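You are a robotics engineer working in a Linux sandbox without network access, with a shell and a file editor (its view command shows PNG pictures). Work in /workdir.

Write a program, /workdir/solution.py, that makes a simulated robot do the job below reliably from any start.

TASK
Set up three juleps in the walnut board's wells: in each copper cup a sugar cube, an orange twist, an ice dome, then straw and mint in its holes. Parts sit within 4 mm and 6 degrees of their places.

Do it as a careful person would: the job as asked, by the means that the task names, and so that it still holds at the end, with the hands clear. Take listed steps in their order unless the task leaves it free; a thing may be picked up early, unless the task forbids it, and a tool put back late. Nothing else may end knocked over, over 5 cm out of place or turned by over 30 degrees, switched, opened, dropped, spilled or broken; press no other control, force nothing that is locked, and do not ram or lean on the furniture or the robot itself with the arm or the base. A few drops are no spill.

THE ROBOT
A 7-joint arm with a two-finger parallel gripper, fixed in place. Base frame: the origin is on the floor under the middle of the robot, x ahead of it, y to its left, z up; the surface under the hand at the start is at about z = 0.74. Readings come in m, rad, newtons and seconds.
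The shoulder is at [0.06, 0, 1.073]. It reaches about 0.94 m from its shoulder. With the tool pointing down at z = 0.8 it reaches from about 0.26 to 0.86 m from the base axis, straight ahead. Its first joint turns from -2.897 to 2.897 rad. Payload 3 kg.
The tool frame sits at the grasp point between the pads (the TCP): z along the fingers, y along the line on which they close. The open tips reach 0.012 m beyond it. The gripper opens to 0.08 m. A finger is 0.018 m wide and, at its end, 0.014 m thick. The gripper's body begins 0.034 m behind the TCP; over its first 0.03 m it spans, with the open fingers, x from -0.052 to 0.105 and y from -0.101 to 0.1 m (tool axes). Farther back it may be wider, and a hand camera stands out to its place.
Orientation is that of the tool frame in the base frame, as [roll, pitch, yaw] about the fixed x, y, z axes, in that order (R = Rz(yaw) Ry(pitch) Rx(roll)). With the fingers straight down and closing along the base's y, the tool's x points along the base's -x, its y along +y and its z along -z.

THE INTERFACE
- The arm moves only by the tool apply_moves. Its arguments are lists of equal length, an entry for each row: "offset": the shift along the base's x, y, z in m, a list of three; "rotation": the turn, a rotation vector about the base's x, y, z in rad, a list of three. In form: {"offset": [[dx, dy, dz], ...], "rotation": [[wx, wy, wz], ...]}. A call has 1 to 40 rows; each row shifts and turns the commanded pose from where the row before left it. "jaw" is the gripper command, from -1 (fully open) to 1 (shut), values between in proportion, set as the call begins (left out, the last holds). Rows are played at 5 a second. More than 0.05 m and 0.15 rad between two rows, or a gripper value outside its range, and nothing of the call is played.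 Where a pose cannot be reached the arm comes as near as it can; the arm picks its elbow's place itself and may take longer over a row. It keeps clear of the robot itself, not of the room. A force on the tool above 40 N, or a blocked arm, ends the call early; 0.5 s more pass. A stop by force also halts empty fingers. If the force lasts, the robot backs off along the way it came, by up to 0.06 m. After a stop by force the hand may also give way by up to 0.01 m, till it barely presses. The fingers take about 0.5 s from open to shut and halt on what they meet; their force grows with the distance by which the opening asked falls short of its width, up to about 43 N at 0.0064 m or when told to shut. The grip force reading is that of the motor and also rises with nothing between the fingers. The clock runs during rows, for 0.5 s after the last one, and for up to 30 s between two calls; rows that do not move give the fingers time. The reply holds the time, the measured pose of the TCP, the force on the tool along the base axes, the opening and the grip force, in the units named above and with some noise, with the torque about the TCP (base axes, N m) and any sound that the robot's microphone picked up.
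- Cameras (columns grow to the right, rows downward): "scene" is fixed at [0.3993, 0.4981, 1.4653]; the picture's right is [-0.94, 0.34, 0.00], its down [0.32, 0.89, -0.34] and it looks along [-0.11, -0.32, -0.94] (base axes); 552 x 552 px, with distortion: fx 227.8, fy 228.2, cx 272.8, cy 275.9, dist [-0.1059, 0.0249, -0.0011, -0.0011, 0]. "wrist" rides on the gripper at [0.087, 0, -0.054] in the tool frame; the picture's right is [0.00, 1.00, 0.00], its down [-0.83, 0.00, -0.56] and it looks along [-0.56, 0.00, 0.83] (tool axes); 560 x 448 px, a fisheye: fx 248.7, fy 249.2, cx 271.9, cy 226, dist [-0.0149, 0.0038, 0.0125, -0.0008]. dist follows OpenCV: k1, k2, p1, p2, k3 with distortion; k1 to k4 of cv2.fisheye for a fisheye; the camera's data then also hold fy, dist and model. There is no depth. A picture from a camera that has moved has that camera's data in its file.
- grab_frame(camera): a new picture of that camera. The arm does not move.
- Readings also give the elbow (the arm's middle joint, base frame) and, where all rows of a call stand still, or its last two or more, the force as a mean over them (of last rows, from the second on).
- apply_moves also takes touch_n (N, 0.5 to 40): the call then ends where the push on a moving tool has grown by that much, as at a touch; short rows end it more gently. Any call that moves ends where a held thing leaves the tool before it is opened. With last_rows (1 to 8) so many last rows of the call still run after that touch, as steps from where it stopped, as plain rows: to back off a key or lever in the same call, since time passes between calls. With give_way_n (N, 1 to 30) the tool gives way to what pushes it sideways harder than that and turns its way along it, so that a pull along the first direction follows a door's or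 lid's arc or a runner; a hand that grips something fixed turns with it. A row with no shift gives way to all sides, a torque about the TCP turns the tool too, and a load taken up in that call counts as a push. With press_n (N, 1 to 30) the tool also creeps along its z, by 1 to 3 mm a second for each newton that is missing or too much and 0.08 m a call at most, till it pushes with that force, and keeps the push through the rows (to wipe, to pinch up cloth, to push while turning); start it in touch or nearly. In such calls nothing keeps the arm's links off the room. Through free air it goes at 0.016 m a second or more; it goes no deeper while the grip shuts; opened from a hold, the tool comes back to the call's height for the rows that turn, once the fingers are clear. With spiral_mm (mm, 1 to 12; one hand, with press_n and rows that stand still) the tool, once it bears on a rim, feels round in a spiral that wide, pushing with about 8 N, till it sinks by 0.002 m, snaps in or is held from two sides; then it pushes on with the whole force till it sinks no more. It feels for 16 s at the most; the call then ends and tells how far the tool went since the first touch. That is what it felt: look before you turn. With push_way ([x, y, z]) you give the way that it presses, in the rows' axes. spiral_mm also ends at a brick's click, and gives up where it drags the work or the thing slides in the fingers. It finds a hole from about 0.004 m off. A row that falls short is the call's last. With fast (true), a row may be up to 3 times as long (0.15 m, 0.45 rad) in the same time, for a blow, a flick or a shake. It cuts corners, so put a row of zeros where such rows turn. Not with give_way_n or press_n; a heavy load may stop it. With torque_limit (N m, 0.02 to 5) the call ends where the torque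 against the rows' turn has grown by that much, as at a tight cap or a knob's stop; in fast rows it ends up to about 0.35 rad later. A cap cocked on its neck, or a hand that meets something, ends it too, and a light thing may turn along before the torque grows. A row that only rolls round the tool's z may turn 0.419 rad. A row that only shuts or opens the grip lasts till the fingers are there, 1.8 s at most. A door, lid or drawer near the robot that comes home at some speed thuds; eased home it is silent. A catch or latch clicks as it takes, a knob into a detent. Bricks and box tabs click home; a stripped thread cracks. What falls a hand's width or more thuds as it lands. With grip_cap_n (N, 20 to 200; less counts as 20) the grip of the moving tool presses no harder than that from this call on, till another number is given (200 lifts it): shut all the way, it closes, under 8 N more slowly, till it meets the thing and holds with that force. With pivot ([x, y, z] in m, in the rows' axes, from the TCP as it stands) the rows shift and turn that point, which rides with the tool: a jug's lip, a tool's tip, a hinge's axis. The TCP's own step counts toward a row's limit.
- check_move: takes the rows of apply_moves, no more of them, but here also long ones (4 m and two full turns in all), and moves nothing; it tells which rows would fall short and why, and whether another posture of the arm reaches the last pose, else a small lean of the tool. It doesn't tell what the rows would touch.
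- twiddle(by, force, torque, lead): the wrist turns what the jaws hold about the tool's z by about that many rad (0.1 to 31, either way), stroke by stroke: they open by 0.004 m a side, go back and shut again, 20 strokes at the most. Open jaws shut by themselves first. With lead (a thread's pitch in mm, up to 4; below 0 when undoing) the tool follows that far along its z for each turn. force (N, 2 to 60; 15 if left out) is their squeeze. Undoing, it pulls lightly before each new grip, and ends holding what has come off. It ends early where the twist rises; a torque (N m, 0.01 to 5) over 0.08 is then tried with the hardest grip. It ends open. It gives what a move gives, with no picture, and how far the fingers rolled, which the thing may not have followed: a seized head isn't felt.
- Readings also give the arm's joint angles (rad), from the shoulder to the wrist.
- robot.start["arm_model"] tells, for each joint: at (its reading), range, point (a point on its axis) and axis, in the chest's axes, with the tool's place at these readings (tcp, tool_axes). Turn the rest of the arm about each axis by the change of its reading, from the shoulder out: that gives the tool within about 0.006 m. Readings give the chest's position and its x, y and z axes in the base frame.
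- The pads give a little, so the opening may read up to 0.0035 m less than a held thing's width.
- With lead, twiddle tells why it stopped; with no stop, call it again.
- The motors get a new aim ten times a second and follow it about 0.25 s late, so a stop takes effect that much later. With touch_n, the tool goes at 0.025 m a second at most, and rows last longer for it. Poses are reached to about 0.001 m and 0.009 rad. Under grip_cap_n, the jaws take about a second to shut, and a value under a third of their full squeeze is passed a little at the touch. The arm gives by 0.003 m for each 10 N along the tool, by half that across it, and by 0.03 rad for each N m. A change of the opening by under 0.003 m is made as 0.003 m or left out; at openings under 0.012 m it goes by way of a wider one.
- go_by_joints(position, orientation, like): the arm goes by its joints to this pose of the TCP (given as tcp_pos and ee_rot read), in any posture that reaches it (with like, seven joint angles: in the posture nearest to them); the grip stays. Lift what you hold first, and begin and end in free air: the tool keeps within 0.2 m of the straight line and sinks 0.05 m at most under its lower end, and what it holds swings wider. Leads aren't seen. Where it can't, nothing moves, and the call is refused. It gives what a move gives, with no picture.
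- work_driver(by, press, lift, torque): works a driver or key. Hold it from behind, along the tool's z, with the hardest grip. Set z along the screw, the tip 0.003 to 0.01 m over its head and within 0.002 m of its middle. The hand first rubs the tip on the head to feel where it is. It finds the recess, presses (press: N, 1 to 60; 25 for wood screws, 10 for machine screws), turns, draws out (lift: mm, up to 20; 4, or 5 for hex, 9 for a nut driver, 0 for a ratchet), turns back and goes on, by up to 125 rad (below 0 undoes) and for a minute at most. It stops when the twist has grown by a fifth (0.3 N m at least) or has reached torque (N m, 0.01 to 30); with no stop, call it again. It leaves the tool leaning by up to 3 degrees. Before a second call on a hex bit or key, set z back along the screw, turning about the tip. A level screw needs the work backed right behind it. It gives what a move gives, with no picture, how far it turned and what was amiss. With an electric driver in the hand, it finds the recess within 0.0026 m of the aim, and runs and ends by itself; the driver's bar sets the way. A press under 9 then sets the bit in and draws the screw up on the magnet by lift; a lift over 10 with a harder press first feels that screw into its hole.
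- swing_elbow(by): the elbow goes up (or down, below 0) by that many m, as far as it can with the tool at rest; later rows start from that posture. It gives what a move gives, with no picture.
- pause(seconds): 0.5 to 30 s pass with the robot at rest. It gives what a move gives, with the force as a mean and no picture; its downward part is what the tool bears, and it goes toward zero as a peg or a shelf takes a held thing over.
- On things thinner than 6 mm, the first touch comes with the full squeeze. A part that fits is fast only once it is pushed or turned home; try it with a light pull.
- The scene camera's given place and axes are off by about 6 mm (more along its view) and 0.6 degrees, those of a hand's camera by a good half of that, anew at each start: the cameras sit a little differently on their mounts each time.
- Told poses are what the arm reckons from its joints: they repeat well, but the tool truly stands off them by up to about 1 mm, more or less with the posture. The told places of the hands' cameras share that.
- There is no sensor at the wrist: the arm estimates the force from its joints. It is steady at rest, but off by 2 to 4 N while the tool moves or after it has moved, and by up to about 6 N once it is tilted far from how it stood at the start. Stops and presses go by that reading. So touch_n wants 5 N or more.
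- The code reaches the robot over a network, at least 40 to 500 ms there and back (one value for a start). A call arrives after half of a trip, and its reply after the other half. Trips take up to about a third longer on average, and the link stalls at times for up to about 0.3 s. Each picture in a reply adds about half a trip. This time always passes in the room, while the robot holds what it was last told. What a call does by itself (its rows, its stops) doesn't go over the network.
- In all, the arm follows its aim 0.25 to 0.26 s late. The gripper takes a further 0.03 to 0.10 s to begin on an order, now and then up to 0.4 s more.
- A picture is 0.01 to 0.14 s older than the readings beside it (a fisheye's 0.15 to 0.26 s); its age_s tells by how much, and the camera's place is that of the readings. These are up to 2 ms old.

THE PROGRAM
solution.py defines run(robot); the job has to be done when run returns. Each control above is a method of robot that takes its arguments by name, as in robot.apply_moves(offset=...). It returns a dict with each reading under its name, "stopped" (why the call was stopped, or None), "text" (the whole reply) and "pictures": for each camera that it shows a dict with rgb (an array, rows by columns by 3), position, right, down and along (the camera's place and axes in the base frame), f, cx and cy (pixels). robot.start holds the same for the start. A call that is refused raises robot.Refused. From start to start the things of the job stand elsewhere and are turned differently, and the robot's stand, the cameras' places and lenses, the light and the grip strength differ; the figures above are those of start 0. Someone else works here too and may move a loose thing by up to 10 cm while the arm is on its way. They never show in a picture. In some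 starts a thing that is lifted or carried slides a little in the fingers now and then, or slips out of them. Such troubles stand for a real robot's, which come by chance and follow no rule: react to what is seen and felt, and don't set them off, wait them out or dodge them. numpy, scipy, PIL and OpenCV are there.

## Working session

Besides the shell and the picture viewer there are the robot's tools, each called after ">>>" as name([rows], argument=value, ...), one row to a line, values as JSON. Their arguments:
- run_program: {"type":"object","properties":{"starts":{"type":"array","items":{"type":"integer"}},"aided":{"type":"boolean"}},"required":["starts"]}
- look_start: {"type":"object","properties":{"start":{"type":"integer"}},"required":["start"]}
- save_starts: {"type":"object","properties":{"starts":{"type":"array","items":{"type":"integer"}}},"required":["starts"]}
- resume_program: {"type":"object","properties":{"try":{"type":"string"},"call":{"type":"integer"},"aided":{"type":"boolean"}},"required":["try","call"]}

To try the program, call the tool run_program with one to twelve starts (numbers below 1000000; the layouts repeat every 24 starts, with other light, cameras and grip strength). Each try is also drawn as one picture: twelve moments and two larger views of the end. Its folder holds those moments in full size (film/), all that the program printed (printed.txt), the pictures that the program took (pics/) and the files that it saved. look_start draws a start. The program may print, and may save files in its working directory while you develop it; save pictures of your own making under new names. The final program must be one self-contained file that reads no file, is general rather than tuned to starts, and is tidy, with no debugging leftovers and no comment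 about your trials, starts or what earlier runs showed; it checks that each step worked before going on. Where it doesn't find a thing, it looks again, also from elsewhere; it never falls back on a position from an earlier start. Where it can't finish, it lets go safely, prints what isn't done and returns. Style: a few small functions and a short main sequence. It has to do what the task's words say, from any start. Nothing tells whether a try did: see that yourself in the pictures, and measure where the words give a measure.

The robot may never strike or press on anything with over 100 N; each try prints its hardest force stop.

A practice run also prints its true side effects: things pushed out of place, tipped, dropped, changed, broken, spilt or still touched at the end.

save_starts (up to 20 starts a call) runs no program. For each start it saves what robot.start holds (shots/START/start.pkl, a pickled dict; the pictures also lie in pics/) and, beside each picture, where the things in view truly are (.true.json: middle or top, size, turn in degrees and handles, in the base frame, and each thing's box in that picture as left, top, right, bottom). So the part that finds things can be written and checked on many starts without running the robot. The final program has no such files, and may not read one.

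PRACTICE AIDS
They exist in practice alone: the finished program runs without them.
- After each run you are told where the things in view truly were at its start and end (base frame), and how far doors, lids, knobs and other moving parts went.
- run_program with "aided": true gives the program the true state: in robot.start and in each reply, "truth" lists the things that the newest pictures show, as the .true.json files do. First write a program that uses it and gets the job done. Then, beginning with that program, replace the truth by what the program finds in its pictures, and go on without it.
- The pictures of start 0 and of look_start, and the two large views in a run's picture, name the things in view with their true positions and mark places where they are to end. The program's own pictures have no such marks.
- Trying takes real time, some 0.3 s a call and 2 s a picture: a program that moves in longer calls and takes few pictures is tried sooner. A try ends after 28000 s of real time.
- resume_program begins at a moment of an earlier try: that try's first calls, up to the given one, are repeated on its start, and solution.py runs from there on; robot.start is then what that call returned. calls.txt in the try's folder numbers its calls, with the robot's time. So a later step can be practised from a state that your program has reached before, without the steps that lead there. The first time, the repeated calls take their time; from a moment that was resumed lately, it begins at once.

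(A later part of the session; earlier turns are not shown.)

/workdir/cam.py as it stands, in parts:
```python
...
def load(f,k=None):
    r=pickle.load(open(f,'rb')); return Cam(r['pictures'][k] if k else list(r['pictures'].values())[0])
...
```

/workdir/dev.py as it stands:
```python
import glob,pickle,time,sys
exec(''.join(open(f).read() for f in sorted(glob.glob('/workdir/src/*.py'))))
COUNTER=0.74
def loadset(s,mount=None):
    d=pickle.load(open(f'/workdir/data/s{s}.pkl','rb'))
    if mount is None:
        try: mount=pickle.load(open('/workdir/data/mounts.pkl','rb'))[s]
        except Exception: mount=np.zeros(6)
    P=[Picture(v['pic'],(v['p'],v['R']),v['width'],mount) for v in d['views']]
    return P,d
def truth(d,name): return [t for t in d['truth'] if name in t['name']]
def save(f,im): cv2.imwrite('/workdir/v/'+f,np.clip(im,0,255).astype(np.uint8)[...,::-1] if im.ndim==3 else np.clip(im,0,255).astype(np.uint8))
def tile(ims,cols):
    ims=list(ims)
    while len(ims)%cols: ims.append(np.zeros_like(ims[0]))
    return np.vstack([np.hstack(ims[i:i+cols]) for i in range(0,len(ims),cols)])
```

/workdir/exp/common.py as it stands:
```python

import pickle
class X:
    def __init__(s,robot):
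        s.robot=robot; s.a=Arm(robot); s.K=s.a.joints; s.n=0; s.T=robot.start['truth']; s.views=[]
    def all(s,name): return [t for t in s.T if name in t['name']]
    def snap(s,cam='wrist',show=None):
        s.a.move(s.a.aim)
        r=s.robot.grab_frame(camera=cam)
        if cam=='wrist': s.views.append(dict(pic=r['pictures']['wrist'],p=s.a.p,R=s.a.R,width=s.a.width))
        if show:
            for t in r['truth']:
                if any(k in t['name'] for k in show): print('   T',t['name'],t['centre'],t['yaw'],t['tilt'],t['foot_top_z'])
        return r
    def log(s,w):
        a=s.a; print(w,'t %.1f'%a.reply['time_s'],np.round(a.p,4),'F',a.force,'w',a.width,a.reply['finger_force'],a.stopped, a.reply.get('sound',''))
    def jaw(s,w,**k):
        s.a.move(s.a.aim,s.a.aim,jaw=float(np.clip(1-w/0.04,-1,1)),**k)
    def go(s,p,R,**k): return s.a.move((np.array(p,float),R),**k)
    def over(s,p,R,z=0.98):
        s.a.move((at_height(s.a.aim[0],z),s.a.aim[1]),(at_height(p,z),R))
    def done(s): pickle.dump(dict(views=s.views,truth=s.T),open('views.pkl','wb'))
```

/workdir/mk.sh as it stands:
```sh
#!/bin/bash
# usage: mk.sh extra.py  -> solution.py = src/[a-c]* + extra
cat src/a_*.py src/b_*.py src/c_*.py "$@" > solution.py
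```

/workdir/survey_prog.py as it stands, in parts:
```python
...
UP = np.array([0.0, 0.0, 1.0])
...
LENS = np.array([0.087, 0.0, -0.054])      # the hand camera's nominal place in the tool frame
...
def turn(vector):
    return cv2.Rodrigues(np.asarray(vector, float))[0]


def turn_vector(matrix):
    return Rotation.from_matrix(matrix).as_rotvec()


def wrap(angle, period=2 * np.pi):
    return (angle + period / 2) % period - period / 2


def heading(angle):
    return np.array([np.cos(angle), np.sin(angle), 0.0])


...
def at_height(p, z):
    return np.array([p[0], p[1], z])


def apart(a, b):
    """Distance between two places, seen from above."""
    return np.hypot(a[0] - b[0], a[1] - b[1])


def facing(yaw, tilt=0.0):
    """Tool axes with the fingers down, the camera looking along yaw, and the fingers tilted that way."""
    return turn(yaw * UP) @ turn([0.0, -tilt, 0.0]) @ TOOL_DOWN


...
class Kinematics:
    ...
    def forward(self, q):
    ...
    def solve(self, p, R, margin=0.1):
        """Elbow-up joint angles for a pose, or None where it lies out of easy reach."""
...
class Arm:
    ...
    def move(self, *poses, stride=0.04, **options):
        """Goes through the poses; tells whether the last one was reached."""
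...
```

```bash
cd /workdir; cat > exp/e3.py <<'E'
def run(robot):
    x=X(robot); a=x.a
    rng=np.random.default_rng(int(robot.start['pictures']['wrist']['rgb'].sum())%100000)
    cups=[np.array(t['centre']) for t in x.all('cup') if np.hypot(t['centre'][0]-0.06,t['centre'][1])<0.72]
    n=np.radians(x.all('dome')[0]['yaw']+90); left=heading(n+np.pi/2); far=heading(n)
    out=[]
    def near(r,name,w,lim=0.04):
        L=[t for t in r['truth'] if name in t['name'] and apart(t['centre'],w)<lim]
        return min(L,key=lambda t:apart(t['centre'],w)) if L else None
    def rel(t,w):
        d=np.array(t['centre'])-w
        return np.round([d@left*1e3,d@far*1e3,np.degrees(wrap(np.radians(t['yaw'])-n,np.pi/2)),t['tilt'],t['foot_top_z'][0]*1e3],1)
    for name,off in (('cube',-0.009),('twist',0.0095)):
      for i,w in enumerate(cups):
        c=np.array(x.all(name)[i]['centre'])
        depth=rng.choice([0.7575,0.760]); step=rng.choice([0.003,0.006,0.02]); across=rng.integers(2) if name=='cube' else 1
        x.jaw(0.03); x.over(c,facing(n),0.93); t=near(x.snap(),name,c,0.01)
        if t is None: continue
        c=np.array(t['centre']); yaw=n+wrap(np.radians(t['yaw'])-n,np.pi/2)
        R=facing(yaw+across*np.pi/2)
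        x.go(at_height(c,0.90),R); x.go(at_height(c,depth),R); x.go(at_height(c,depth),R)
        x.jaw(0,grip_cap_n=20); wd=a.width
        R=facing(n+across*np.pi/2); p=w+off*far
        x.over(p,R,0.90); x.go(at_height(p,0.849),R); t0=near(x.snap(),name,w)
        if t0 is None: continue
        x.jaw(wd+step); x.go(at_height(p,0.90),R)
        R=facing(n,0.3); x.go(at_height(w,1.0)-R@LENS*[1,1,0],R); t1=near(x.snap(),name,w)
        out.append(f'{name} depth {depth} step {step} across {across} w {wd} '+str(rel(t0,w))+' '+(str(rel(t1,w)) if t1 else 'none'))
    open('drops.txt','w').write('\n'.join(out)+'\n')
E
./mk.sh exp/common.py exp/e3.py; python - <<'E'
from dev import *
for s in range(24):
    d=pickle.load(open(f'/workdir/data/s{s}.pkl','rb'))
    print(s,[round(np.hypot(t['centre'][0]-0.06,t['centre'][1]),2) for k in ('cup','twist','straw') for t in truth(d,k)])
E
```

```text
0 [np.float64(0.44), np.float64(0.51), np.float64(0.8), np.float64(0.56), np.float64(0.61), np.float64(0.66), np.float64(0.75), np.float64(0.76)]
1 [np.float64(0.61), np.float64(0.87), np.float64(0.82), np.float64(0.56), np.float64(0.61), np.float64(0.65), np.float64(0.76), np.float64(0.76)]
2 [np.float64(0.6), np.float64(0.79), np.float64(0.89), np.float64(0.58), np.float64(0.63), np.float64(0.68), np.float64(0.81), np.float64(0.8)]
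3 [np.float64(0.66), np.float64(0.5), np.float64(0.83), np.float64(0.66), np.float64(0.7), np.float64(0.75), np.float64(0.87), np.float64(0.88)]
4 [np.float64(0.78), np.float64(0.72), np.float64(0.85), np.float64(0.48), np.float64(0.53), np.float64(0.58), np.float64(0.8), np.float64(0.78)]
5 [np.float64(0.59), np.float64(0.64), np.float64(0.77), np.float64(0.51), np.float64(0.55), np.float64(0.6), np.float64(0.7), np.float64(0.71)]
6 [np.float64(0.48), np.float64(0.72), np.float64(0.81), np.float64(0.47), np.float64(0.52), np.float64(0.57), np.float64(0.68), np.float64(0.68)]
7 [np.float64(0.52), np.float64(0.61), np.float64(0.77), np.float64(0.49), np.float64(0.54), np.float64(0.59), np.float64(0.73), np.float64(0.73)]
8 [np.float64(0.41), np.float64(0.5), np.float64(0.76), np.float64(0.53), np.float64(0.58), np.float64(0.62), np.float64(0.72), np.float64(0.73)]
9 [np.float64(0.63), np.float64(0.74), np.float64(0.81), np.float64(0.55), np.float64(0.6), np.float64(0.64), np.float64(0.76), np.float64(0.76)]
10 [np.float64(0.58), np.float64(0.45), np.float64(0.75), np.float64(0.5), np.float64(0.55), np.float64(0.6), np.float64(0.71), np.float64(0.73)]
11 [np.float64(0.56), np.float64(0.55), np.float64(0.72), np.float64(0.6), np.float64(0.64), np.float64(0.69), np.float64(0.83), np.float64(0.83)]
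12 [np.float64(0.62), np.float64(0.72), np.float64(0.83), np.float64(0.57), np.float64(0.62), np.float64(0.66), np.float64(0.77), np.float64(0.78)]
13 [np.float64(0.62), np.float64(0.76), np.float64(0.83), np.float64(0.51), np.float64(0.56), np.float64(0.61), np.float64(0.78), np.float64(0.78)]
14 [np.float64(0.7), np.float64(0.77), np.float64(0.88), np.float64(0.61), np.float64(0.66), np.float64(0.7), np.float64(0.81), np.float64(0.82)]
15 [np.float64(0.77), np.float64(0.67), np.float64(0.49), np.float64(0.5), np.float64(0.54), np.float64(0.59), np.float64(0.71), np.float64(0.71)]
16 [np.float64(0.64), np.float64(0.57), np.float64(0.78), np.float64(0.36), np.float64(0.39), np.float64(0.43), np.float64(0.71), np.float64(0.71)]
17 [np.float64(0.64), np.float64(0.73), np.float64(0.74), np.float64(0.44), np.float64(0.48), np.float64(0.53), np.float64(0.72), np.float64(0.73)]
18 [np.float64(0.42), np.float64(0.66), np.float64(0.77), np.float64(0.51), np.float64(0.56), np.float64(0.6), np.float64(0.71), np.float64(0.72)]
19 [np.float64(0.71), np.float64(0.58), np.float64(0.89), np.float64(0.38), np.float64(0.43), np.float64(0.48), np.float64(0.71), np.float64(0.71)]
20 [np.float64(0.49), np.float64(0.65), np.float64(0.74), np.float64(0.65), np.float64(0.68), np.float64(0.72), np.float64(0.84), np.float64(0.87)]
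21 [np.float64(0.71), np.float64(0.62), np.float64(0.84), np.float64(0.55), np.float64(0.6), np.float64(0.65), np.float64(0.77), np.float64(0.76)]
22 [np.float64(0.47), np.float64(0.63), np.float64(0.76), np.float64(0.55), np.float64(0.59), np.float64(0.64), np.float64(0.74), np.float64(0.74)]
23 [np.float64(0.44), np.float64(0.59), np.float64(0.74), np.float64(0.51), np.float64(0.56), np.float64(0.61), np.float64(0.71), np.float64(0.72)]
```

>>> run_program(starts=[0,5,7,8,10,18,22,23], aided=true)

```text
start 0: the program ran to its end; ended at 89 s after 68 calls; force stops 0; side effects: none; picture: runs/014_start0/film.png
truly, at the start (base frame, m): walnut serving board middle [0.359, 0.505, 0.751], turned -45.0 degrees; copper julep cup middle [0.257, 0.393, 0.787], turned 1.0 degrees; white sugar cube middle [0.515, 0.318, 0.751], turned -47.0 degrees; orange twist middle [0.546, 0.284, 0.751], turned -53.0 degrees; crushed ice dome middle [0.389, 0.632, 0.784], turned -44.0 degrees; black paper straw middle [0.626, 0.495, 0.808], turned -40.0 degrees; mint stalk middle [0.386, 0.177, 0.749], turned 53.0 degrees; copper julep cup middle [0.07, 0.505, 0.787], turned -133.0 degrees; white sugar cube middle [0.549, 0.35, 0.751], turned -40.0 degrees; orange twist middle [0.581, 0.316, 0.751], turned -47.0 degrees; crushed ice dome middle [0.452, 0.571, 0.784], turned -44.0 degrees; black paper straw middle [0.664, 0.463, 0.808], turned -40.0 degrees; mint stalk middle [0.751, 0.5, 0.749], turned -64.0 degrees; copper julep cup middle [0.338, 0.747, 0.787], turned -44.0 degrees; white sugar cube middle [0.584, 0.382, 0.751], turned -33.0 degrees; orange twist middle [0.615, 0.348, 0.751], turned -41.0 degrees
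truly, at the end (base frame, m): walnut serving board middle [0.359, 0.505, 0.751], turned -45.0 degrees; copper julep cup middle [0.257, 0.393, 0.787], turned 1.0 degrees; white sugar cube middle [0.248, 0.392, 0.751], turned -54.0 degrees; crushed ice dome middle [0.389, 0.632, 0.784], turned -44.0 degrees; black paper straw middle [0.626, 0.495, 0.808], turned -40.0 degrees; mint stalk middle [0.386, 0.177, 0.749], turned 53.0 degrees; copper julep cup middle [0.07, 0.505, 0.787], turned -133.0 degrees; white sugar cube middle [0.062, 0.51, 0.751], turned 16.0 degrees; orange twist middle [0.08, 0.497, 0.758], turned 62.0 degrees; crushed ice dome middle [0.452, 0.571, 0.784], turned -44.0 degrees; black paper straw middle [0.664, 0.463, 0.808], turned -40.0 degrees; mint stalk middle [0.751, 0.5, 0.749], turned -64.0 degrees; copper julep cup middle [0.338, 0.747, 0.787], turned -44.0 degrees; white sugar cube middle [0.588, 0.38, 0.751], turned -33.0 degrees; orange twist middle [0.62, 0.345, 0.751], turned -41.0 degrees; crushed ice dome middle [0.515, 0.51, 0.784], turned -44.0 degrees

start 5: the program ran to its end; ended at 85 s after 55 calls; force stops 0; side effects: none; picture: runs/014_start5/film.png
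truly, at the start (base frame, m): walnut serving board middle [0.562, 0.126, 0.751], turned -89.0 degrees; copper julep cup middle [0.521, 0.361, 0.787], turned -82.0 degrees; white sugar cube middle [0.55, -0.085, 0.751], turned -87.0 degrees; orange twist middle [0.552, -0.131, 0.751], turned -93.0 degrees; crushed ice dome middle [0.68, 0.223, 0.784], turned -90.0 degrees; black paper straw middle [0.757, -0.059, 0.808], turned -85.0 degrees; mint stalk middle [0.389, 0.132, 0.749], turned -152.0 degrees; copper julep cup middle [0.606, 0.34, 0.787], turned -85.0 degrees; white sugar cube middle [0.597, -0.082, 0.751], turned -80.0 degrees; orange twist middle [0.599, -0.128, 0.751], turned -87.0 degrees; crushed ice dome middle [0.68, 0.135, 0.784], turned -90.0 degrees; black paper straw middle [0.762, -0.109, 0.808], turned -85.0 degrees; mint stalk middle [0.754, 0.01, 0.754], turned 42.0 degrees; copper julep cup middle [0.745, 0.345, 0.787], turned -84.0 degrees; white sugar cube middle [0.643, -0.08, 0.751], turned -73.0 degrees; orange twist middle [0.646, -0.126, 0.751], turned -81.0 degrees
truly, at the end (base frame, m): walnut serving board middle [0.562, 0.126, 0.751], turned -89.0 degrees; copper julep cup middle [0.521, 0.361, 0.787], turned -82.0 degrees; crushed ice dome middle [0.68, 0.223, 0.784], turned -90.0 degrees; black paper straw middle [0.757, -0.059, 0.808], turned -85.0 degrees; mint stalk middle [0.389, 0.132, 0.749], turned -152.0 degrees; copper julep cup middle [0.606, 0.34, 0.787], turned -85.0 degrees; orange twist middle [0.61, -0.128, 0.751], turned -88.0 degrees; crushed ice dome middle [0.68, 0.135, 0.784], turned -90.0 degrees; black paper straw middle [0.762, -0.109, 0.808], turned -85.0 degrees; mint stalk middle [0.754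, 0.01, 0.754], turned 42.0 degrees; copper julep cup middle [0.745, 0.345, 0.787], turned -84.0 degrees; white sugar cube middle [0.653, -0.08, 0.751], turned -74.0 degrees; orange twist middle [0.657, -0.126, 0.751], turned -81.0 degrees; crushed ice dome middle [0.68, 0.047, 0.784], turned -90.0 degrees; black paper straw middle [0.767, -0.159, 0.808], turned -85.0 degrees; mint stalk middle [0.783, 0.162, 0.749], turned 32.0 degrees

start 7: the program ran to its end; ended at 84 s after 68 calls; force stops 0; side effects: none; picture: runs/014_start7/film.png
truly, at the start (base frame, m): walnut serving board middle [0.456, 0.103, 0.751], turned -179.0 degrees; copper julep cup middle [0.491, 0.297, 0.787], turned 166.0 degrees; white sugar cube middle [0.546, -0.044, 0.751], turned -90.0 degrees; orange twist middle [0.546, -0.09, 0.751], turned -96.0 degrees; crushed ice dome middle [0.68, 0.273, 0.784], turned -90.0 degrees; black paper straw middle [0.785, -0.009, 0.808], turned -91.0 degrees; mint stalk middle [0.759, 0.082, 0.752], turned -75.0 degrees; copper julep cup middle [0.52, 0.401, 0.787], turned -146.0 degrees; white sugar cube middle [0.593, -0.044, 0.751], turned -83.0 degrees; orange twist middle [0.593, -0.09, 0.751], turned -90.0 degrees; crushed ice dome middle [0.68, 0.185, 0.784], turned -90.0 degrees; black paper straw middle [0.784, -0.059, 0.808], turned -91.0 degrees; mint stalk middle [0.663, 0.035, 0.749], turned -113.0 degrees; copper julep cup middle [0.714, 0.409, 0.787], turned 86.0 degrees; white sugar cube middle [0.64, -0.044, 0.751], turned -76.0 degrees; orange twist middle [0.64, -0.09, 0.751], turned -84.0 degrees
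truly, at the end (base frame, m): walnut serving board middle [0.456, 0.103, 0.751], turned -179.0 degrees; copper julep cup middle [0.491, 0.297, 0.787], turned 166.0 degrees; white sugar cube middle [0.483, 0.297, 0.751], turned -90.0 degrees; orange twist middle [0.5, 0.297, 0.751], turned -90.0 degrees; crushed ice dome middle [0.68, 0.273, 0.784], turned -90.0 degrees; black paper straw middle [0.785, -0.009, 0.808], turned -91.0 degrees; mint stalk middle [0.759, 0.082, 0.752], turned -75.0 degrees; copper julep cup middle [0.52, 0.401, 0.787], turned -146.0 degrees; white sugar cube middle [0.511, 0.401, 0.751], turned -90.0 degrees; orange twist middle [0.529, 0.401, 0.751], turned -89.0 degrees; crushed ice dome middle [0.68, 0.185, 0.784], turned -90.0 degrees; black paper straw middle [0.784, -0.059, 0.808], turned -91.0 degrees; mint stalk middle [0.663, 0.035, 0.749], turned -113.0 degrees; copper julep cup middle [0.714, 0.409, 0.787], turned 86.0 degrees; white sugar cube middle [0.643, -0.051, 0.751], turned -75.0 degrees; orange twist middle [0.643, -0.098, 0.751], turned -83.0 degrees

start 8: the program ran to its end; ended at 53 s after 42 calls; force stops 0; side effects: none; picture: runs/014_start8/film.png
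truly, at the start (base frame, m): walnut serving board middle [0.427, 0.016, 0.751], turned 169.0 degrees; copper julep cup middle [0.416, 0.204, 0.787], turned 150.0 degrees; white sugar cube middle [0.568, -0.122, 0.751], turned -92.0 degrees; orange twist middle [0.566, -0.168, 0.751], turned -98.0 degrees; crushed ice dome middle [0.669, 0.18, 0.784], turned -87.0 degrees; black paper straw middle [0.769, -0.107, 0.808], turned -80.0 degrees; mint stalk middle [0.431, -0.156, 0.749], turned -161.0 degrees; copper julep cup middle [0.524, 0.185, 0.787], turned -70.0 degrees; white sugar cube middle [0.615, -0.123, 0.751], turned -85.0 degrees; orange twist middle [0.613, -0.169, 0.751], turned -92.0 degrees; crushed ice dome middle [0.673, 0.093, 0.784], turned -87.0 degrees; black paper straw middle [0.778, -0.156, 0.808], turned -80.0 degrees; mint stalk middle [0.767, 0.191, 0.749], turned 113.0 degrees; copper julep cup middle [0.742, 0.339, 0.787], turned 39.0 degrees; white sugar cube middle [0.662, -0.124, 0.751], turned -78.0 degrees; orange twist middle [0.66, -0.17, 0.751], turned -86.0 degrees
truly, at the end (base frame, m): walnut serving board middle [0.427, 0.016, 0.751], turned 169.0 degrees; copper julep cup middle [0.416, 0.204, 0.787], turned 150.0 degrees; orange twist middle [0.569, -0.18, 0.751], turned -95.0 degrees; crushed ice dome middle [0.669, 0.18, 0.784], turned -87.0 degrees; black paper straw middle [0.769, -0.107, 0.808], turned -80.0 degrees; mint stalk middle [0.431, -0.156, 0.749], turned -161.0 degrees; copper julep cup middle [0.524, 0.185, 0.787], turned -70.0 degrees; orange twist middle [0.616, -0.18, 0.751], turned -90.0 degrees; crushed ice dome middle [0.673, 0.093, 0.784], turned -87.0 degrees; black paper straw middle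 [0.778, -0.156, 0.808], turned -80.0 degrees; mint stalk middle [0.767, 0.191, 0.749], turned 113.0 degrees; copper julep cup middle [0.742, 0.339, 0.787], turned 39.0 degrees; white sugar cube middle [0.663, -0.133, 0.751], turned -77.0 degrees; orange twist middle [0.663, -0.18, 0.751], turned -84.0 degrees; crushed ice dome middle [0.677, 0.005, 0.784], turned -87.0 degrees; black paper straw middle [0.787, -0.205, 0.808], turned -80.0 degrees

start 10: the program ran to its end; ended at 94 s after 55 calls; force stops 0; side effects: none; picture: runs/014_start10/film.png
truly, at the start (base frame, m): walnut serving board middle [0.461, 0.079, 0.751], turned 7.0 degrees; copper julep cup middle [0.528, 0.343, 0.787], turned 29.0 degrees; white sugar cube middle [0.55, -0.063, 0.751], turned -86.0 degrees; orange twist middle [0.553, -0.109, 0.751], turned -92.0 degrees; crushed ice dome middle [0.68, 0.223, 0.784], turned -90.0 degrees; black paper straw middle [0.77, -0.058, 0.808], turned -82.0 degrees; mint stalk middle [0.59, 0.252, 0.749], turned -61.0 degrees; copper julep cup middle [0.443, 0.244, 0.787], turned 142.0 degrees; white sugar cube middle [0.597, -0.06, 0.751], turned -79.0 degrees; orange twist middle [0.6, -0.106, 0.751], turned -86.0 degrees; crushed ice dome middle [0.68, 0.135, 0.784], turned -90.0 degrees; black paper straw middle [0.777, -0.108, 0.808], turned -82.0 degrees; mint stalk middle [0.402, -0.078, 0.749], turned -89.0 degrees; copper julep cup middle [0.777, 0.204, 0.787], turned 91.0 degrees; white sugar cube middle [0.644, -0.057, 0.751], turned -72.0 degrees; orange twist middle [0.647, -0.103, 0.751], turned -80.0 degrees
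truly, at the end (base frame, m): walnut serving board middle [0.461, 0.079, 0.751], turned 7.0 degrees; copper julep cup middle [0.528, 0.343, 0.787], turned 29.0 degrees; crushed ice dome middle [0.68, 0.223, 0.784], turned -90.0 degrees; black paper straw middle [0.77, -0.058, 0.808], turned -82.0 degrees; mint stalk middle [0.59, 0.252, 0.749], turned -61.0 degrees; copper julep cup middle [0.443, 0.244, 0.787], turned 142.0 degrees; orange twist middle [0.614, -0.106, 0.751], turned -88.0 degrees; crushed ice dome middle [0.68, 0.135, 0.784], turned -90.0 degrees; black paper straw middle [0.777, -0.108, 0.808], turned -82.0 degrees; mint stalk middle [0.402, -0.078, 0.749], turned -89.0 degrees; copper julep cup middle [0.777, 0.204, 0.787], turned 91.0 degrees; white sugar cube middle [0.655, -0.057, 0.751], turned -71.0 degrees; orange twist middle [0.66, -0.103, 0.751], turned -81.0 degrees; crushed ice dome middle [0.68, 0.047, 0.784], turned -90.0 degrees; black paper straw middle [0.783, -0.158, 0.808], turned -82.0 degrees; mint stalk middle [0.771, 0.091, 0.749], turned 0.0 degrees

start 18: the program ran to its end; ended at 74 s after 55 calls; force stops 0; side effects: none; picture: runs/014_start18/film.png
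truly, at the start (base frame, m): walnut serving board middle [0.55, 0.13, 0.751], turned -93.0 degrees; copper julep cup middle [0.421, 0.214, 0.787], turned 40.0 degrees; white sugar cube middle [0.553, -0.07, 0.751], turned -82.0 degrees; orange twist middle [0.56, -0.115, 0.751], turned -88.0 degrees; crushed ice dome middle [0.68, 0.223, 0.784], turned -90.0 degrees; black paper straw middle [0.77, -0.064, 0.808], turned -84.0 degrees; mint stalk middle [0.412, 0.033, 0.749], turned 12.0 degrees; copper julep cup middle [0.628, 0.338, 0.787], turned 4.0 degrees; white sugar cube middle [0.6, -0.063, 0.751], turned -75.0 degrees; orange twist middle [0.607, -0.108, 0.751], turned -82.0 degrees; crushed ice dome middle [0.68, 0.135, 0.784], turned -90.0 degrees; black paper straw middle [0.775, -0.114, 0.808], turned -84.0 degrees; mint stalk middle [0.627, -0.16, 0.749], turned -83.0 degrees; copper julep cup middle [0.742, 0.36, 0.787], turned 143.0 degrees; white sugar cube middle [0.646, -0.056, 0.751], turned -68.0 degrees; orange twist middle [0.653, -0.102, 0.751], turned -76.0 degrees
truly, at the end (base frame, m): walnut serving board middle [0.55, 0.13, 0.751], turned -93.0 degrees; copper julep cup middle [0.421, 0.214, 0.787], turned 40.0 degrees; crushed ice dome middle [0.68, 0.223, 0.784], turned -90.0 degrees; black paper straw middle [0.77, -0.064, 0.808], turned -84.0 degrees; mint stalk middle [0.412, 0.033, 0.749], turned 12.0 degrees; copper julep cup middle [0.628, 0.338, 0.787], turned 4.0 degrees; orange twist middle [0.62, -0.113, 0.751], turned -83.0 degrees; crushed ice dome middle [0.68, 0.135, 0.784], turned -90.0 degrees; black paper straw middle [0.775, -0.114, 0.808], turned -84.0 degrees; mint stalk middle [0.627, -0.16, 0.749],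 turned -83.0 degrees; copper julep cup middle [0.742, 0.36, 0.787], turned 143.0 degrees; white sugar cube middle [0.659, -0.059, 0.751], turned -68.0 degrees; orange twist middle [0.668, -0.106, 0.751], turned -73.0 degrees; crushed ice dome middle [0.68, 0.047, 0.784], turned -90.0 degrees; black paper straw middle [0.78, -0.164, 0.808], turned -84.0 degrees; mint stalk middle [0.775, 0.045, 0.749], turned 6.0 degrees

start 22: the program ran to its end; ended at 54 s after 42 calls; force stops 0; side effects: none; picture: runs/014_start22/film.png
truly, at the start (base frame, m): walnut serving board middle [0.443, 0.131, 0.751], turned -10.0 degrees; copper julep cup middle [0.441, 0.283, 0.787], turned 163.0 degrees; white sugar cube middle [0.577, -0.135, 0.751], turned -92.0 degrees; orange twist middle [0.576, -0.181, 0.751], turned -98.0 degrees; crushed ice dome middle [0.678, 0.189, 0.784], turned -89.0 degrees; black paper straw middle [0.793, -0.059, 0.808], turned -91.0 degrees; mint stalk middle [0.504, -0.021, 0.749], turned -16.0 degrees; copper julep cup middle [0.621, 0.285, 0.787], turned 36.0 degrees; white sugar cube middle [0.624, -0.136, 0.751], turned -85.0 degrees; orange twist middle [0.623, -0.182, 0.751], turned -92.0 degrees; crushed ice dome middle [0.679, 0.101, 0.784], turned -89.0 degrees; black paper straw middle [0.792, -0.109, 0.808], turned -91.0 degrees; mint stalk middle [0.762, 0.078, 0.749], turned 29.0 degrees; copper julep cup middle [0.739, 0.335, 0.787], turned -169.0 degrees; white sugar cube middle [0.671, -0.137, 0.751], turned -78.0 degrees; orange twist middle [0.67, -0.183, 0.751], turned -86.0 degrees
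truly, at the end (base frame, m): walnut serving board middle [0.443, 0.131, 0.751], turned -10.0 degrees; copper julep cup middle [0.441, 0.283, 0.787], turned 163.0 degrees; orange twist middle [0.579, -0.193, 0.751], turned -96.0 degrees; crushed ice dome middle [0.678, 0.189, 0.784], turned -89.0 degrees; black paper straw middle [0.793, -0.059, 0.808], turned -91.0 degrees; mint stalk middle [0.504, -0.021, 0.749], turned -16.0 degrees; copper julep cup middle [0.621, 0.285, 0.787], turned 36.0 degrees; orange twist middle [0.627, -0.195, 0.751], turned -90.0 degrees; crushed ice dome middle [0.679, 0.101, 0.784], turned -89.0 degrees; mint stalk middle [0.762, 0.078, 0.749], turned 29.0 degrees; copper julep cup middle [0.739, 0.335, 0.787], turned -169.0 degrees; white sugar cube middle [0.674, -0.148, 0.751], turned -76.0 degrees; orange twist middle [0.674, -0.195, 0.751], turned -85.0 degrees; crushed ice dome middle [0.68, 0.013, 0.784], turned -89.0 degrees; black paper straw middle [0.79, -0.159, 0.808], turned -91.0 degrees; mint stalk middle [0.742, -0.159, 0.808], turned -91.0 degrees

start 23: the program ran to its end; ended at 107 s after 68 calls; force stops 0; side effects: none; picture: runs/014_start23/film.png
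truly, at the start (base frame, m): walnut serving board middle [0.429, 0.045, 0.751], turned -178.0 degrees; copper julep cup middle [0.458, 0.179, 0.787], turned -110.0 degrees; white sugar cube middle [0.557, -0.11, 0.751], turned -97.0 degrees; orange twist middle [0.551, -0.156, 0.751], turned -103.0 degrees; crushed ice dome middle [0.682, 0.176, 0.784], turned -93.0 degrees; black paper straw middle [0.765, -0.117, 0.808], turned -89.0 degrees; mint stalk middle [0.786, 0.133, 0.749], turned -153.0 degrees; copper julep cup middle [0.567, 0.297, 0.787], turned -145.0 degrees; white sugar cube middle [0.603, -0.116, 0.751], turned -90.0 degrees; orange twist middle [0.598, -0.161, 0.751], turned -97.0 degrees; crushed ice dome middle [0.678, 0.088, 0.784], turned -93.0 degrees; black paper straw middle [0.765, -0.167, 0.808], turned -89.0 degrees; mint stalk middle [0.503, -0.1, 0.758], turned -103.0 degrees; copper julep cup middle [0.743, 0.298, 0.787], turned -98.0 degrees; white sugar cube middle [0.65, -0.122, 0.751], turned -83.0 degrees; orange twist middle [0.644, -0.167, 0.751], turned -91.0 degrees
truly, at the end (base frame, m): walnut serving board middle [0.429, 0.045, 0.751], turned -178.0 degrees; copper julep cup middle [0.458, 0.179, 0.787], turned -110.0 degrees; crushed ice dome middle [0.682, 0.176, 0.784], turned -93.0 degrees; black paper straw middle [0.765, -0.117, 0.808], turned -89.0 degrees; mint stalk middle [0.786, 0.133, 0.749], turned -153.0 degrees; copper julep cup middle [0.567, 0.297, 0.787], turned -145.0 degrees; white sugar cube middle [0.565, 0.286, 0.751], turned 141.0 degrees; orange twist middle [0.578, 0.303, 0.756], turned -63.0 degrees; crushed ice dome middle [0.678, 0.088, 0.784], turned -93.0 degrees; black paper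 straw middle [0.765, -0.167, 0.808], turned -89.0 degrees; mint stalk middle [0.508, -0.102, 0.752], turned -103.0 degrees; copper julep cup middle [0.743, 0.298, 0.787], turned -98.0 degrees; white sugar cube middle [0.656, -0.127, 0.751], turned -82.0 degrees; orange twist middle [0.652, -0.172, 0.751], turned -89.0 degrees; crushed ice dome middle [0.674, 0.0, 0.784], turned -93.0 degrees; black paper straw middle [0.766, -0.217, 0.808], turned -89.0 degrees
```

```bash
cd /workdir; cat runs/014_*/drops.txt | sort
```

```text
cube depth 0.7575 step 0.003 across 0 w 0.0143 [ -0.  -9.   0.   0. 833.] [ -0.  -9.   0.   0. 744.]
cube depth 0.7575 step 0.003 across 0 w 0.0144 [  0.9  -9.2   0.    0.  833. ] [  9.2  -2.  -30.  180.  744. ]
cube depth 0.7575 step 0.003 across 1 w 0.0143 [ -0.  -9.   0.   0. 834.] [ -1.  -8.   0.   0. 744.]
cube depth 0.7575 step 0.003 across 1 w 0.0145 [ -0.  -9.   0.   0. 836.] [ -1.  -9.  40.  90. 744.]
cube depth 0.7575 step 0.006 across 0 w 0.0144 [ -0.9  -8.    0.    1.  833. ] [  2.1  -8.    0.    0.  744. ]
cube depth 0.7575 step 0.006 across 0 w 0.0144 [ 5.00e-01 -9.00e+00  0.00e+00  0.00e+00  8.33e+02] [-5.00e-01 -1.00e+01  0.00e+00  0.00e+00  7.44e+02]
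cube depth 0.7575 step 0.006 across 1 w 0.0145 [ -0.  -9.   0.   0. 833.] [  1.  -8.  12.   0. 744.]
cube depth 0.7575 step 0.02 across 0 w 0.0144 [ 2.00e-01 -9.00e+00  0.00e+00  0.00e+00  8.33e+02] [ 2.00e-01 -9.00e+00  0.00e+00  0.00e+00  7.44e+02]
cube depth 0.7575 step 0.02 across 1 w 0.0144 [  1.  -9.   0.   0. 833.] [  3.   3. -19.  90. 744.]
cube depth 0.76 step 0.006 across 0 w 0.0143 [ -0.  -7.   0.   0. 833.] [ -0.  -8.   0.   0. 744.]
cube depth 0.76 step 0.006 across 0 w 0.0144 [  1.  -9.   0.   0. 832.] [ -6.  -8. -13.  90. 744.]
cube depth 0.76 step 0.006 across 0 w 0.0144 [ 5.00e-01 -1.00e+01  0.00e+00  0.00e+00  8.32e+02] [ 5.00e-01 -1.00e+01  0.00e+00  0.00e+00  7.44e+02]
cube depth 0.76 step 0.006 across 1 w 0.0144 [  0.9  -9.2   0.    0.  833. ] [  5.8  -7.  -10.  180.  744. ]
cube depth 0.76 step 0.02 across 0 w 0.0144 [  1.5  -8.9   0.    0.  833. ] [ 5.00e-01 -1.00e+01 -1.00e+00  0.00e+00  7.44e+02]
cube depth 0.76 step 0.02 across 1 w 0.0143 [ -0.  -9.   0.   0. 832.] [ -0.  -8.   6. 180. 744.]
cube depth 0.76 step 0.02 across 1 w 0.0144 [-5.00e-01 -9.00e+00  0.00e+00  0.00e+00  8.34e+02] [-11.1  -1.4 -36.  180.  744. ]
twist depth 0.7575 step 0.006 across 1 w 0.0144 [5.00e-01 9.20e+00 0.00e+00 0.00e+00 8.36e+02] [-12.8   1.2  16.   75.  742. ]
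twist depth 0.76 step 0.003 across 1 w 0.0141 [  0.  10.   0.   1. 832.] [  1.  11.   1.  20. 755.]
twist depth 0.76 step 0.003 across 1 w 0.0142 [5.00e-01 9.00e+00 0.00e+00 1.00e+00 8.33e+02] [5.00e-01 9.00e+00 0.00e+00 0.00e+00 7.44e+02]
twist depth 0.76 step 0.003 across 1 w 0.0143 [  0.   9.   1.   0. 833.] [  0.   9.   1.   0. 744.]
twist depth 0.76 step 0.006 across 1 w 0.0141 [5.00e-01 1.06e+01 0.00e+00 0.00e+00 8.33e+02] [ -0.9   9.2  -2.   60.  740. ]
twist depth 0.76 step 0.006 across 1 w 0.0143 [  0.   8.  -1.   0. 833.] [  0.   8.   1.   0. 744.]
twist depth 0.76 step 0.006 across 1 w 0.0143 [  0.   9.   0.   1. 832.] [  0.   9.   0.   0. 744.]
twist depth 0.76 step 0.02 across 1 w 0.014 [4.00e-01 8.00e+00 0.00e+00 0.00e+00 8.33e+02] [  6.6  10.7  30.   90.  744. ]
twist depth 0.76 step 0.02 across 1 w 0.0143 [  0.   9.   0.   0. 833.] [  0.   9.   0.   0. 744.]
```

```bash
cd /workdir; cat > exp/e4.py <<'E'
def run(robot):
    x=X(robot); a=x.a
    rng=np.random.default_rng(1)
    def near(r,name,w,lim=0.06):
        L=[t for t in r['truth'] if name in t['name'] and apart(t['centre'],w)<lim]
        return min(L,key=lambda t:apart(t['centre'],w)) if L else None
    t=x.all('cube')[0]; w=np.array([0.42,-0.12,0]); out=[]
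    x.jaw(0.03); x.over(np.array(t['centre']),facing(0),0.9)
    for k in range(48):
        c=np.array(t['centre']); R=facing(wrap(np.radians(t['yaw']),np.pi/2))
        depth=c[2]+[0.0065,0.010][k%2]; step=[0.003,0.02][k//2%2]; lean=[0,0,0.02][k//4%3]
        x.go(at_height(c,0.80),R,jaw=0.25); x.go(at_height(c,depth),R)
        x.jaw(0,grip_cap_n=20); wd=a.width
        R=facing(0,lean)
        a.move((at_height(c,0.85),R),(at_height(w,0.833+depth-c[2]+0.0075),R)); a.move(a.aim); t0=near(a.reply,'cube',w) or t
        x.jaw(wd+step); t=near(robot.grab_frame(camera='wrist'),'cube',w)
        d=np.array(t['centre'])-a.p
        out.append('depth %.4f step %.3f lean %.2f: dx %5.1f dy %5.1f yaw %4.0f tilt %d'%(depth-c[2],step,lean,d[0]*1e3,d[1]*1e3,np.degrees(wrap(np.radians(t['yaw']),np.pi/2)),t['tilt']))
        open('drops.txt','w').write('\n'.join(out)+'\n')
E
./mk.sh exp/common.py exp/e4.py
```

```text
(no output)
```

>>> run_program(starts=[18], aided=true)

```text
start 18: the program crashed; ended at 79 s after 72 calls; force stops 0; side effects: none; picture: runs/015_start18/film.png
truly, at the start (base frame, m): walnut serving board middle [0.55, 0.13, 0.751], turned -93.0 degrees; copper julep cup middle [0.421, 0.214, 0.787], turned 40.0 degrees; white sugar cube middle [0.553, -0.07, 0.751], turned -82.0 degrees; orange twist middle [0.56, -0.115, 0.751], turned -88.0 degrees; crushed ice dome middle [0.68, 0.223, 0.784], turned -90.0 degrees; black paper straw middle [0.77, -0.064, 0.808], turned -84.0 degrees; mint stalk middle [0.412, 0.033, 0.749], turned 12.0 degrees; copper julep cup middle [0.628, 0.338, 0.787], turned 4.0 degrees; white sugar cube middle [0.6, -0.063, 0.751], turned -75.0 degrees; orange twist middle [0.607, -0.108, 0.751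], turned -82.0 degrees; crushed ice dome middle [0.68, 0.135, 0.784], turned -90.0 degrees; black paper straw middle [0.775, -0.114, 0.808], turned -84.0 degrees; mint stalk middle [0.627, -0.16, 0.749], turned -83.0 degrees; copper julep cup middle [0.742, 0.36, 0.787], turned 143.0 degrees; white sugar cube middle [0.646, -0.056, 0.751], turned -68.0 degrees; orange twist middle [0.653, -0.102, 0.751], turned -76.0 degrees
truly, at the end (base frame, m): walnut serving board middle [0.55, 0.13, 0.751], turned -93.0 degrees; copper julep cup middle [0.421, 0.214, 0.787], turned 40.0 degrees; white sugar cube middle [0.487, -0.151, 0.747], turned 8.0 degrees; orange twist middle [0.563, -0.121, 0.751], turned -86.0 degrees; crushed ice dome middle [0.68, 0.223, 0.784], turned -90.0 degrees; black paper straw middle [0.77, -0.064, 0.808], turned -84.0 degrees; mint stalk middle [0.412, 0.033, 0.749], turned 12.0 degrees; copper julep cup middle [0.628, 0.338, 0.787], turned 4.0 degrees; orange twist middle [0.609, -0.113, 0.751], turned -80.0 degrees; crushed ice dome middle [0.68, 0.135, 0.784], turned -90.0 degrees; black paper straw middle [0.775, -0.114, 0.808], turned -84.0 degrees; mint stalk middle [0.627, -0.16, 0.749], turned -82.0 degrees; copper julep cup middle [0.742, 0.36, 0.787], turned 143.0 degrees; orange twist middle [0.655, -0.106, 0.751], turned -74.0 degrees; crushed ice dome middle [0.68, 0.047, 0.784], turned -90.0 degrees; black paper straw middle [0.78, -0.164, 0.808], turned -84.0 degrees
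Traceback (most recent call last):
  File "solution.py", line 290, in run
    d=np.array(t['centre'])-a.p
               ~^^^^^^^^^^
TypeError: 'NoneType' object is not subscriptable
```

```bash
cd /workdir; cat runs/015_*/drops.txt | sort
```

```text
depth 0.0065 step 0.003 lean 0.00: dx  -0.1 dy  -0.2 yaw    0 tilt 0
depth 0.0065 step 0.003 lean 0.00: dx  -0.3 dy   0.2 yaw    0 tilt 0
depth 0.0065 step 0.003 lean 0.02: dx  -3.1 dy  -9.9 yaw  -30 tilt 79
depth 0.0065 step 0.020 lean 0.00: dx  -0.3 dy   0.3 yaw    0 tilt 0
depth 0.0065 step 0.020 lean 0.00: dx  -1.8 dy  -1.3 yaw    0 tilt 0
depth 0.0100 step 0.003 lean 0.00: dx   0.0 dy  -0.1 yaw    0 tilt 0
depth 0.0100 step 0.003 lean 0.00: dx   0.8 dy  -0.2 yaw    0 tilt 0
depth 0.0100 step 0.020 lean 0.00: dx   0.6 dy  -0.1 yaw    0 tilt 0
depth 0.0100 step 0.020 lean 0.00: dx  -0.1 dy  -5.9 yaw    0 tilt 0
```

```bash
cd /workdir; cat >> exp/common.py <<'E'
    def settle(s,p,R,rounds=8,say=False):
        a=s.a; a.move((p,R))
        for k in range(rounds):
            dp=p-a.p; dr=turn_vector(R@a.R.T)
            if say: print('  ',k,np.round(dp*1e3,1),np.round(dr*1e3,1))
            if np.abs(dp).max()<0.00035 and np.abs(dr[:2]).max()<0.0009 and abs(dr[2])<0.005: break
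            a.move((a.aim[0]+0.8*dp,turn(0.8*dr)@a.aim[1]))
        return k
E
cat > exp/e4.py <<'E'
def run(robot):
    x=X(robot); a=x.a
    def near(r,name,w,lim=0.12):
        L=[t for t in r['truth'] if name in t['name'] and apart(t['centre'],w)<lim]
        return min(L,key=lambda t:apart(t['centre'],w)) if L else None
    t=x.all('cube')[0]; w=np.array([0.40,-0.17,0]); out=[]
    x.jaw(0.03); x.over(np.array(t['centre']),facing(0),0.9)
    for k in range(40):
        c=np.array(t['centre']); R=facing(wrap(np.radians(t['yaw']),np.pi/2))
        depth=c[2]+0.008; lean=[0,0.002,0.004,0.007,0.011][k//8]*(-1)**(k//2); axis=np.eye(3)[k%2]
        x.go(at_height(c,0.80),R,jaw=0.25); x.settle(at_height(c,depth),R,say=k<2)
        x.jaw(0,grip_cap_n=20); wd=a.width; g=turn_vector(a.R@R.T)
        R=turn(axis*lean)@facing(0)
        a.move((at_height(c,0.85),R),(at_height(w,0.85),R)); n=x.settle(at_height(w,0.833+depth-c[2]+0.0075),R,say=k<2); e=turn_vector(a.R@facing(0).T)
        x.jaw(wd+0.003); t=near(robot.grab_frame(camera='wrist'),'cube',w)
        d=np.array(t['centre'])-a.p
        out.append('lean %s grip %s n %d: dx %5.1f dy %5.1f yaw %4.0f tilt %d'%(np.round(e[:2]*1e3),np.round(g[:2]*1e3),n,d[0]*1e3,d[1]*1e3,np.degrees(wrap(np.radians(t['yaw']),np.pi/2)),t['tilt']))
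        open('drops.txt','w').write('\n'.join(out)+'\n')
E
./mk.sh exp/common.py exp/e4.py
```

```text
(no output)
```

>>> run_program(starts=[18], aided=true)

```text
start 18: the program crashed; ended at 84 s after 94 calls; force stops 0; side effects: none; picture: runs/016_start18/film.png
truly, at the start (base frame, m): walnut serving board middle [0.55, 0.13, 0.751], turned -93.0 degrees; copper julep cup middle [0.421, 0.214, 0.787], turned 40.0 degrees; white sugar cube middle [0.553, -0.07, 0.751], turned -82.0 degrees; orange twist middle [0.56, -0.115, 0.751], turned -88.0 degrees; crushed ice dome middle [0.68, 0.223, 0.784], turned -90.0 degrees; black paper straw middle [0.77, -0.064, 0.808], turned -84.0 degrees; mint stalk middle [0.412, 0.033, 0.749], turned 12.0 degrees; copper julep cup middle [0.628, 0.338, 0.787], turned 4.0 degrees; white sugar cube middle [0.6, -0.063, 0.751], turned -75.0 degrees; orange twist middle [0.607, -0.108, 0.751], turned -82.0 degrees; crushed ice dome middle [0.68, 0.135, 0.784], turned -90.0 degrees; black paper straw middle [0.775, -0.114, 0.808], turned -84.0 degrees; mint stalk middle [0.627, -0.16, 0.749], turned -83.0 degrees; copper julep cup middle [0.742, 0.36, 0.787], turned 143.0 degrees; white sugar cube middle [0.646, -0.056, 0.751], turned -68.0 degrees; orange twist middle [0.653, -0.102, 0.751], turned -76.0 degrees
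truly, at the end (base frame, m): walnut serving board middle [0.55, 0.13, 0.751], turned -93.0 degrees; copper julep cup middle [0.421, 0.214, 0.787], turned 40.0 degrees; white sugar cube middle [0.341, 0.009, 0.748], turned 172.0 degrees; crushed ice dome middle [0.68, 0.223, 0.784], turned -90.0 degrees; black paper straw middle [0.77, -0.064, 0.808], turned -84.0 degrees; mint stalk middle [0.42, 0.037, 0.749], turned 13.0 degrees; copper julep cup middle [0.628, 0.338, 0.787], turned 4.0 degrees; white sugar cube middle [0.6, -0.068, 0.751], turned -74.0 degrees; crushed ice dome middle [0.68, 0.135, 0.784], turned -90.0 degrees; black paper straw middle [0.775, -0.114, 0.808], turned -84.0 degrees; mint stalk middle [0.627, -0.16, 0.749], turned -83.0 degrees; copper julep cup middle [0.742, 0.36, 0.787], turned 143.0 degrees; white sugar cube middle [0.646, -0.06, 0.751], turned -68.0 degrees; orange twist middle [0.653, -0.107, 0.751], turned -75.0 degrees; crushed ice dome middle [0.68, 0.047, 0.784], turned -90.0 degrees; black paper straw middle [0.78, -0.164, 0.808], turned -84.0 degrees
   0 [-0.3  0.1 -0.9] [-2.   2.8  2. ]
   1 [-0.4 -0.1 -0.8] [-0.3 -2.1  2. ]
   2 [-0.4 -0.1 -0.8] [-0.3 -2.1  2. ]
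   3 [-0.5  0.1 -0.7] [-4.1  3.5 -5. ]
   4 [-0.3  0.1 -0.6] [-3.6 -0.5  3. ]
   5 [-0.4  0.  -0.6] [ 3.1  3.5 -4. ]
   6 [-0.4 -0.1 -0.7] [ 1.4  1.2 -4. ]
   7 [-0.2 -0.1 -0.5] [1.3 2.2 5. ]
   0 [-0.2 -0.3  0.2] [-3.6 -2.   3.6]
   1 [-0.4 -0.1  0.2] [ 1.6  2.  -3.6]
   2 [-0.3 -0.3  0.4] [ 1.6  2.  -3.6]
   3 [ 0.6  0.5 -0.6] [ 1.6 -0.   5.6]
   4 [-0.1 -0.4  0.8] [-3.6 -4.  -0.4]
   5 [-0.2  1.  -0.5] [3.6 3.  0.4]
   6 [-0.1 -0.8 -0.3] [-3.6 -3.  -0.6]
   7 [0.5 0.1 0.5] [ 3.6  3.  -0.6]
   0 [ 0.4 -0.9  0.6] [-4.  -4.4  2.1]
   1 [-1.   0.2  0.4] [4.1 2.2 0.1]
   2 [ 0.5  0.2 -0.6] [4.1 2.2 2.1]
   3 [ 0.  -0.4  0.5] [-4.  -4.4  2.1]
   4 [-0.4 -0.2  0. ] [ 3.2  1.7 -6.9]
   5 [ 0.   0.4 -0.3] [1.4 0.7 3.1]
   6 [-0.1  0.4 -0.4] [1.4 0.7 3.1]
   7 [ 0.4 -0.1  0.3] [-4.9 -4.9 -4.9]
   0 [-0.3 -0.5  0.8] [ 3.6 -2.   1.6]
   1 [-0.3 -0.5 -0.4] [-3.6  5.   3.6]
   2 [0.5 0.2 0.8] [ 3.6 -2.  -6.6]
   3 [-0.2  0.5 -0.4] [-3.6 -9.   1.6]
   4 [ 0.6  0.  -0.1] [-1.6  5.   3.6]
   5 [-0.8 -0.1  0. ] [-3.6  4.   3.6]
   6 [ 0.5 -0.1 -0.1] [ 3.6 -2.  -5.6]
   7 [-0.2  0.5 -0.1] [ 2.6 -2.   3.6]
Traceback (most recent call last):
  File "solution.py", line 297, in run
    d=np.array(t['centre'])-a.p
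               ~^^^^^^^^^^
TypeError: 'NoneType' object is not subscriptable
```

```bash
cd /workdir; cat runs/016_*/drops.txt
```

```text
lean [4. 4.] grip [5. 3.] n 7: dx -17.4 dy  -6.1 yaw   28 tilt 90
lean [ 2. -4.] grip [-1. -1.] n 7: dx  -0.2 dy   0.6 yaw    0 tilt 90
lean [4. 2.] grip [2. 0.] n 7: dx   0.3 dy  -0.3 yaw    0 tilt 90
```

```bash
cd /workdir; cat > exp/e5.py <<'E'
def run(robot):
    x=X(robot); a=x.a
    np.set_printoptions(linewidth=150,suppress=True)
    def err(p,R): return np.r_[p-a.p,turn_vector(R@a.R.T)]
    def show(w,p,R): print(w,np.round(err(p,R)*1e3,1),np.array(a.reply['joint angles']))
    for p,R in [(np.array([0.45,-0.1,0.86]),facing(0.3)),(np.array([0.5,0.3,0.9]),facing(2.0))]:
        x.go(p+0.05*UP,R); x.go(p,R); show('first',p,R)
        for k in range(2): x.go(p,R); show('still',p,R)
        c=np.zeros(6)
        for k in range(4):
            c+=err(p,R); P,Q=p+c[:3],turn(c[3:])@R
            a.move((P+0.01*UP,Q),(P,Q)); show('from above',p,R)
        for k in range(4):
            c+=err(p,R); P,Q=p+c[:3],turn(c[3:])@R
            q=x.K.solve(p,R); p1,R1=x.K.forward(q+0.012*np.array([1,-1,1,1,1,1,1]))[:2]
            a.move((p1+c[:3],turn(c[3:])@R1),(p1+c[:3],turn(c[3:])@R1),(P,Q)); show('by joints',p,R)
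        for k in range(5):
            c+=0.3*err(p,R); P,Q=p+c[:3],turn(c[3:])@R
            a.move((P,Q)); show('small',p,R)
E
./mk.sh exp/common.py exp/e5.py
```

```text
(no output)
```

>>> run_program(starts=[18])

```text
start 18: the program crashed; ended at 0 s after 0 calls; force stops 0; side effects: none; picture: runs/017_start18/film.png
truly, at the start (base frame, m): walnut serving board middle [0.55, 0.13, 0.751], turned -93.0 degrees; copper julep cup middle [0.421, 0.214, 0.787], turned 40.0 degrees; white sugar cube middle [0.553, -0.07, 0.751], turned -82.0 degrees; orange twist middle [0.56, -0.115, 0.751], turned -88.0 degrees; crushed ice dome middle [0.68, 0.223, 0.784], turned -90.0 degrees; black paper straw middle [0.77, -0.064, 0.808], turned -84.0 degrees; mint stalk middle [0.412, 0.033, 0.749], turned 12.0 degrees; copper julep cup middle [0.628, 0.338, 0.787], turned 4.0 degrees; white sugar cube middle [0.6, -0.063, 0.751], turned -75.0 degrees; orange twist middle [0.607, -0.108, 0.751], turned -82.0 degrees; crushed ice dome middle [0.68, 0.135, 0.784], turned -90.0 degrees; black paper straw middle [0.775, -0.114, 0.808], turned -84.0 degrees; mint stalk middle [0.627, -0.16, 0.749], turned -83.0 degrees; copper julep cup middle [0.742, 0.36, 0.787], turned 143.0 degrees; white sugar cube middle [0.646, -0.056, 0.751], turned -68.0 degrees; orange twist middle [0.653, -0.102, 0.751], turned -76.0 degrees
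truly, at the end (base frame, m): walnut serving board middle [0.55, 0.13, 0.751], turned -93.0 degrees; copper julep cup middle [0.421, 0.214, 0.787], turned 40.0 degrees; white sugar cube middle [0.553, -0.07, 0.751], turned -82.0 degrees; orange twist middle [0.56, -0.115, 0.751], turned -88.0 degrees; crushed ice dome middle [0.68, 0.223, 0.784], turned -90.0 degrees; black paper straw middle [0.77, -0.064, 0.808], turned -84.0 degrees; mint stalk middle [0.412, 0.033, 0.749], turned 12.0 degrees; copper julep cup middle [0.628, 0.338, 0.787], turned 4.0 degrees; white sugar cube middle [0.6, -0.063, 0.751], turned -75.0 degrees; orange twist middle [0.607, -0.108, 0.751], turned -82.0 degrees; crushed ice dome middle [0.68, 0.135, 0.784], turned -90.0 degrees; black paper straw middle [0.775, -0.114, 0.808], turned -84.0 degrees; mint stalk middle [0.627, -0.16, 0.749], turned -83.0 degrees; copper julep cup middle [0.742, 0.36, 0.787], turned 143.0 degrees; white sugar cube middle [0.646, -0.056, 0.751], turned -68.0 degrees; orange twist middle [0.653, -0.102, 0.751], turned -76.0 degrees
Traceback (most recent call last):
  File "solution.py", line 283, in run
    x=X(robot); a=x.a
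  File "solution.py", line 256, in __init__
    s.robot=robot; s.a=Arm(robot); s.K=s.a.joints; s.n=0; s.T=robot.start['truth']; s.views=[]
                                                              ~~~~~~~~~~~^^^^^^^^^
KeyError: 'truth'
```

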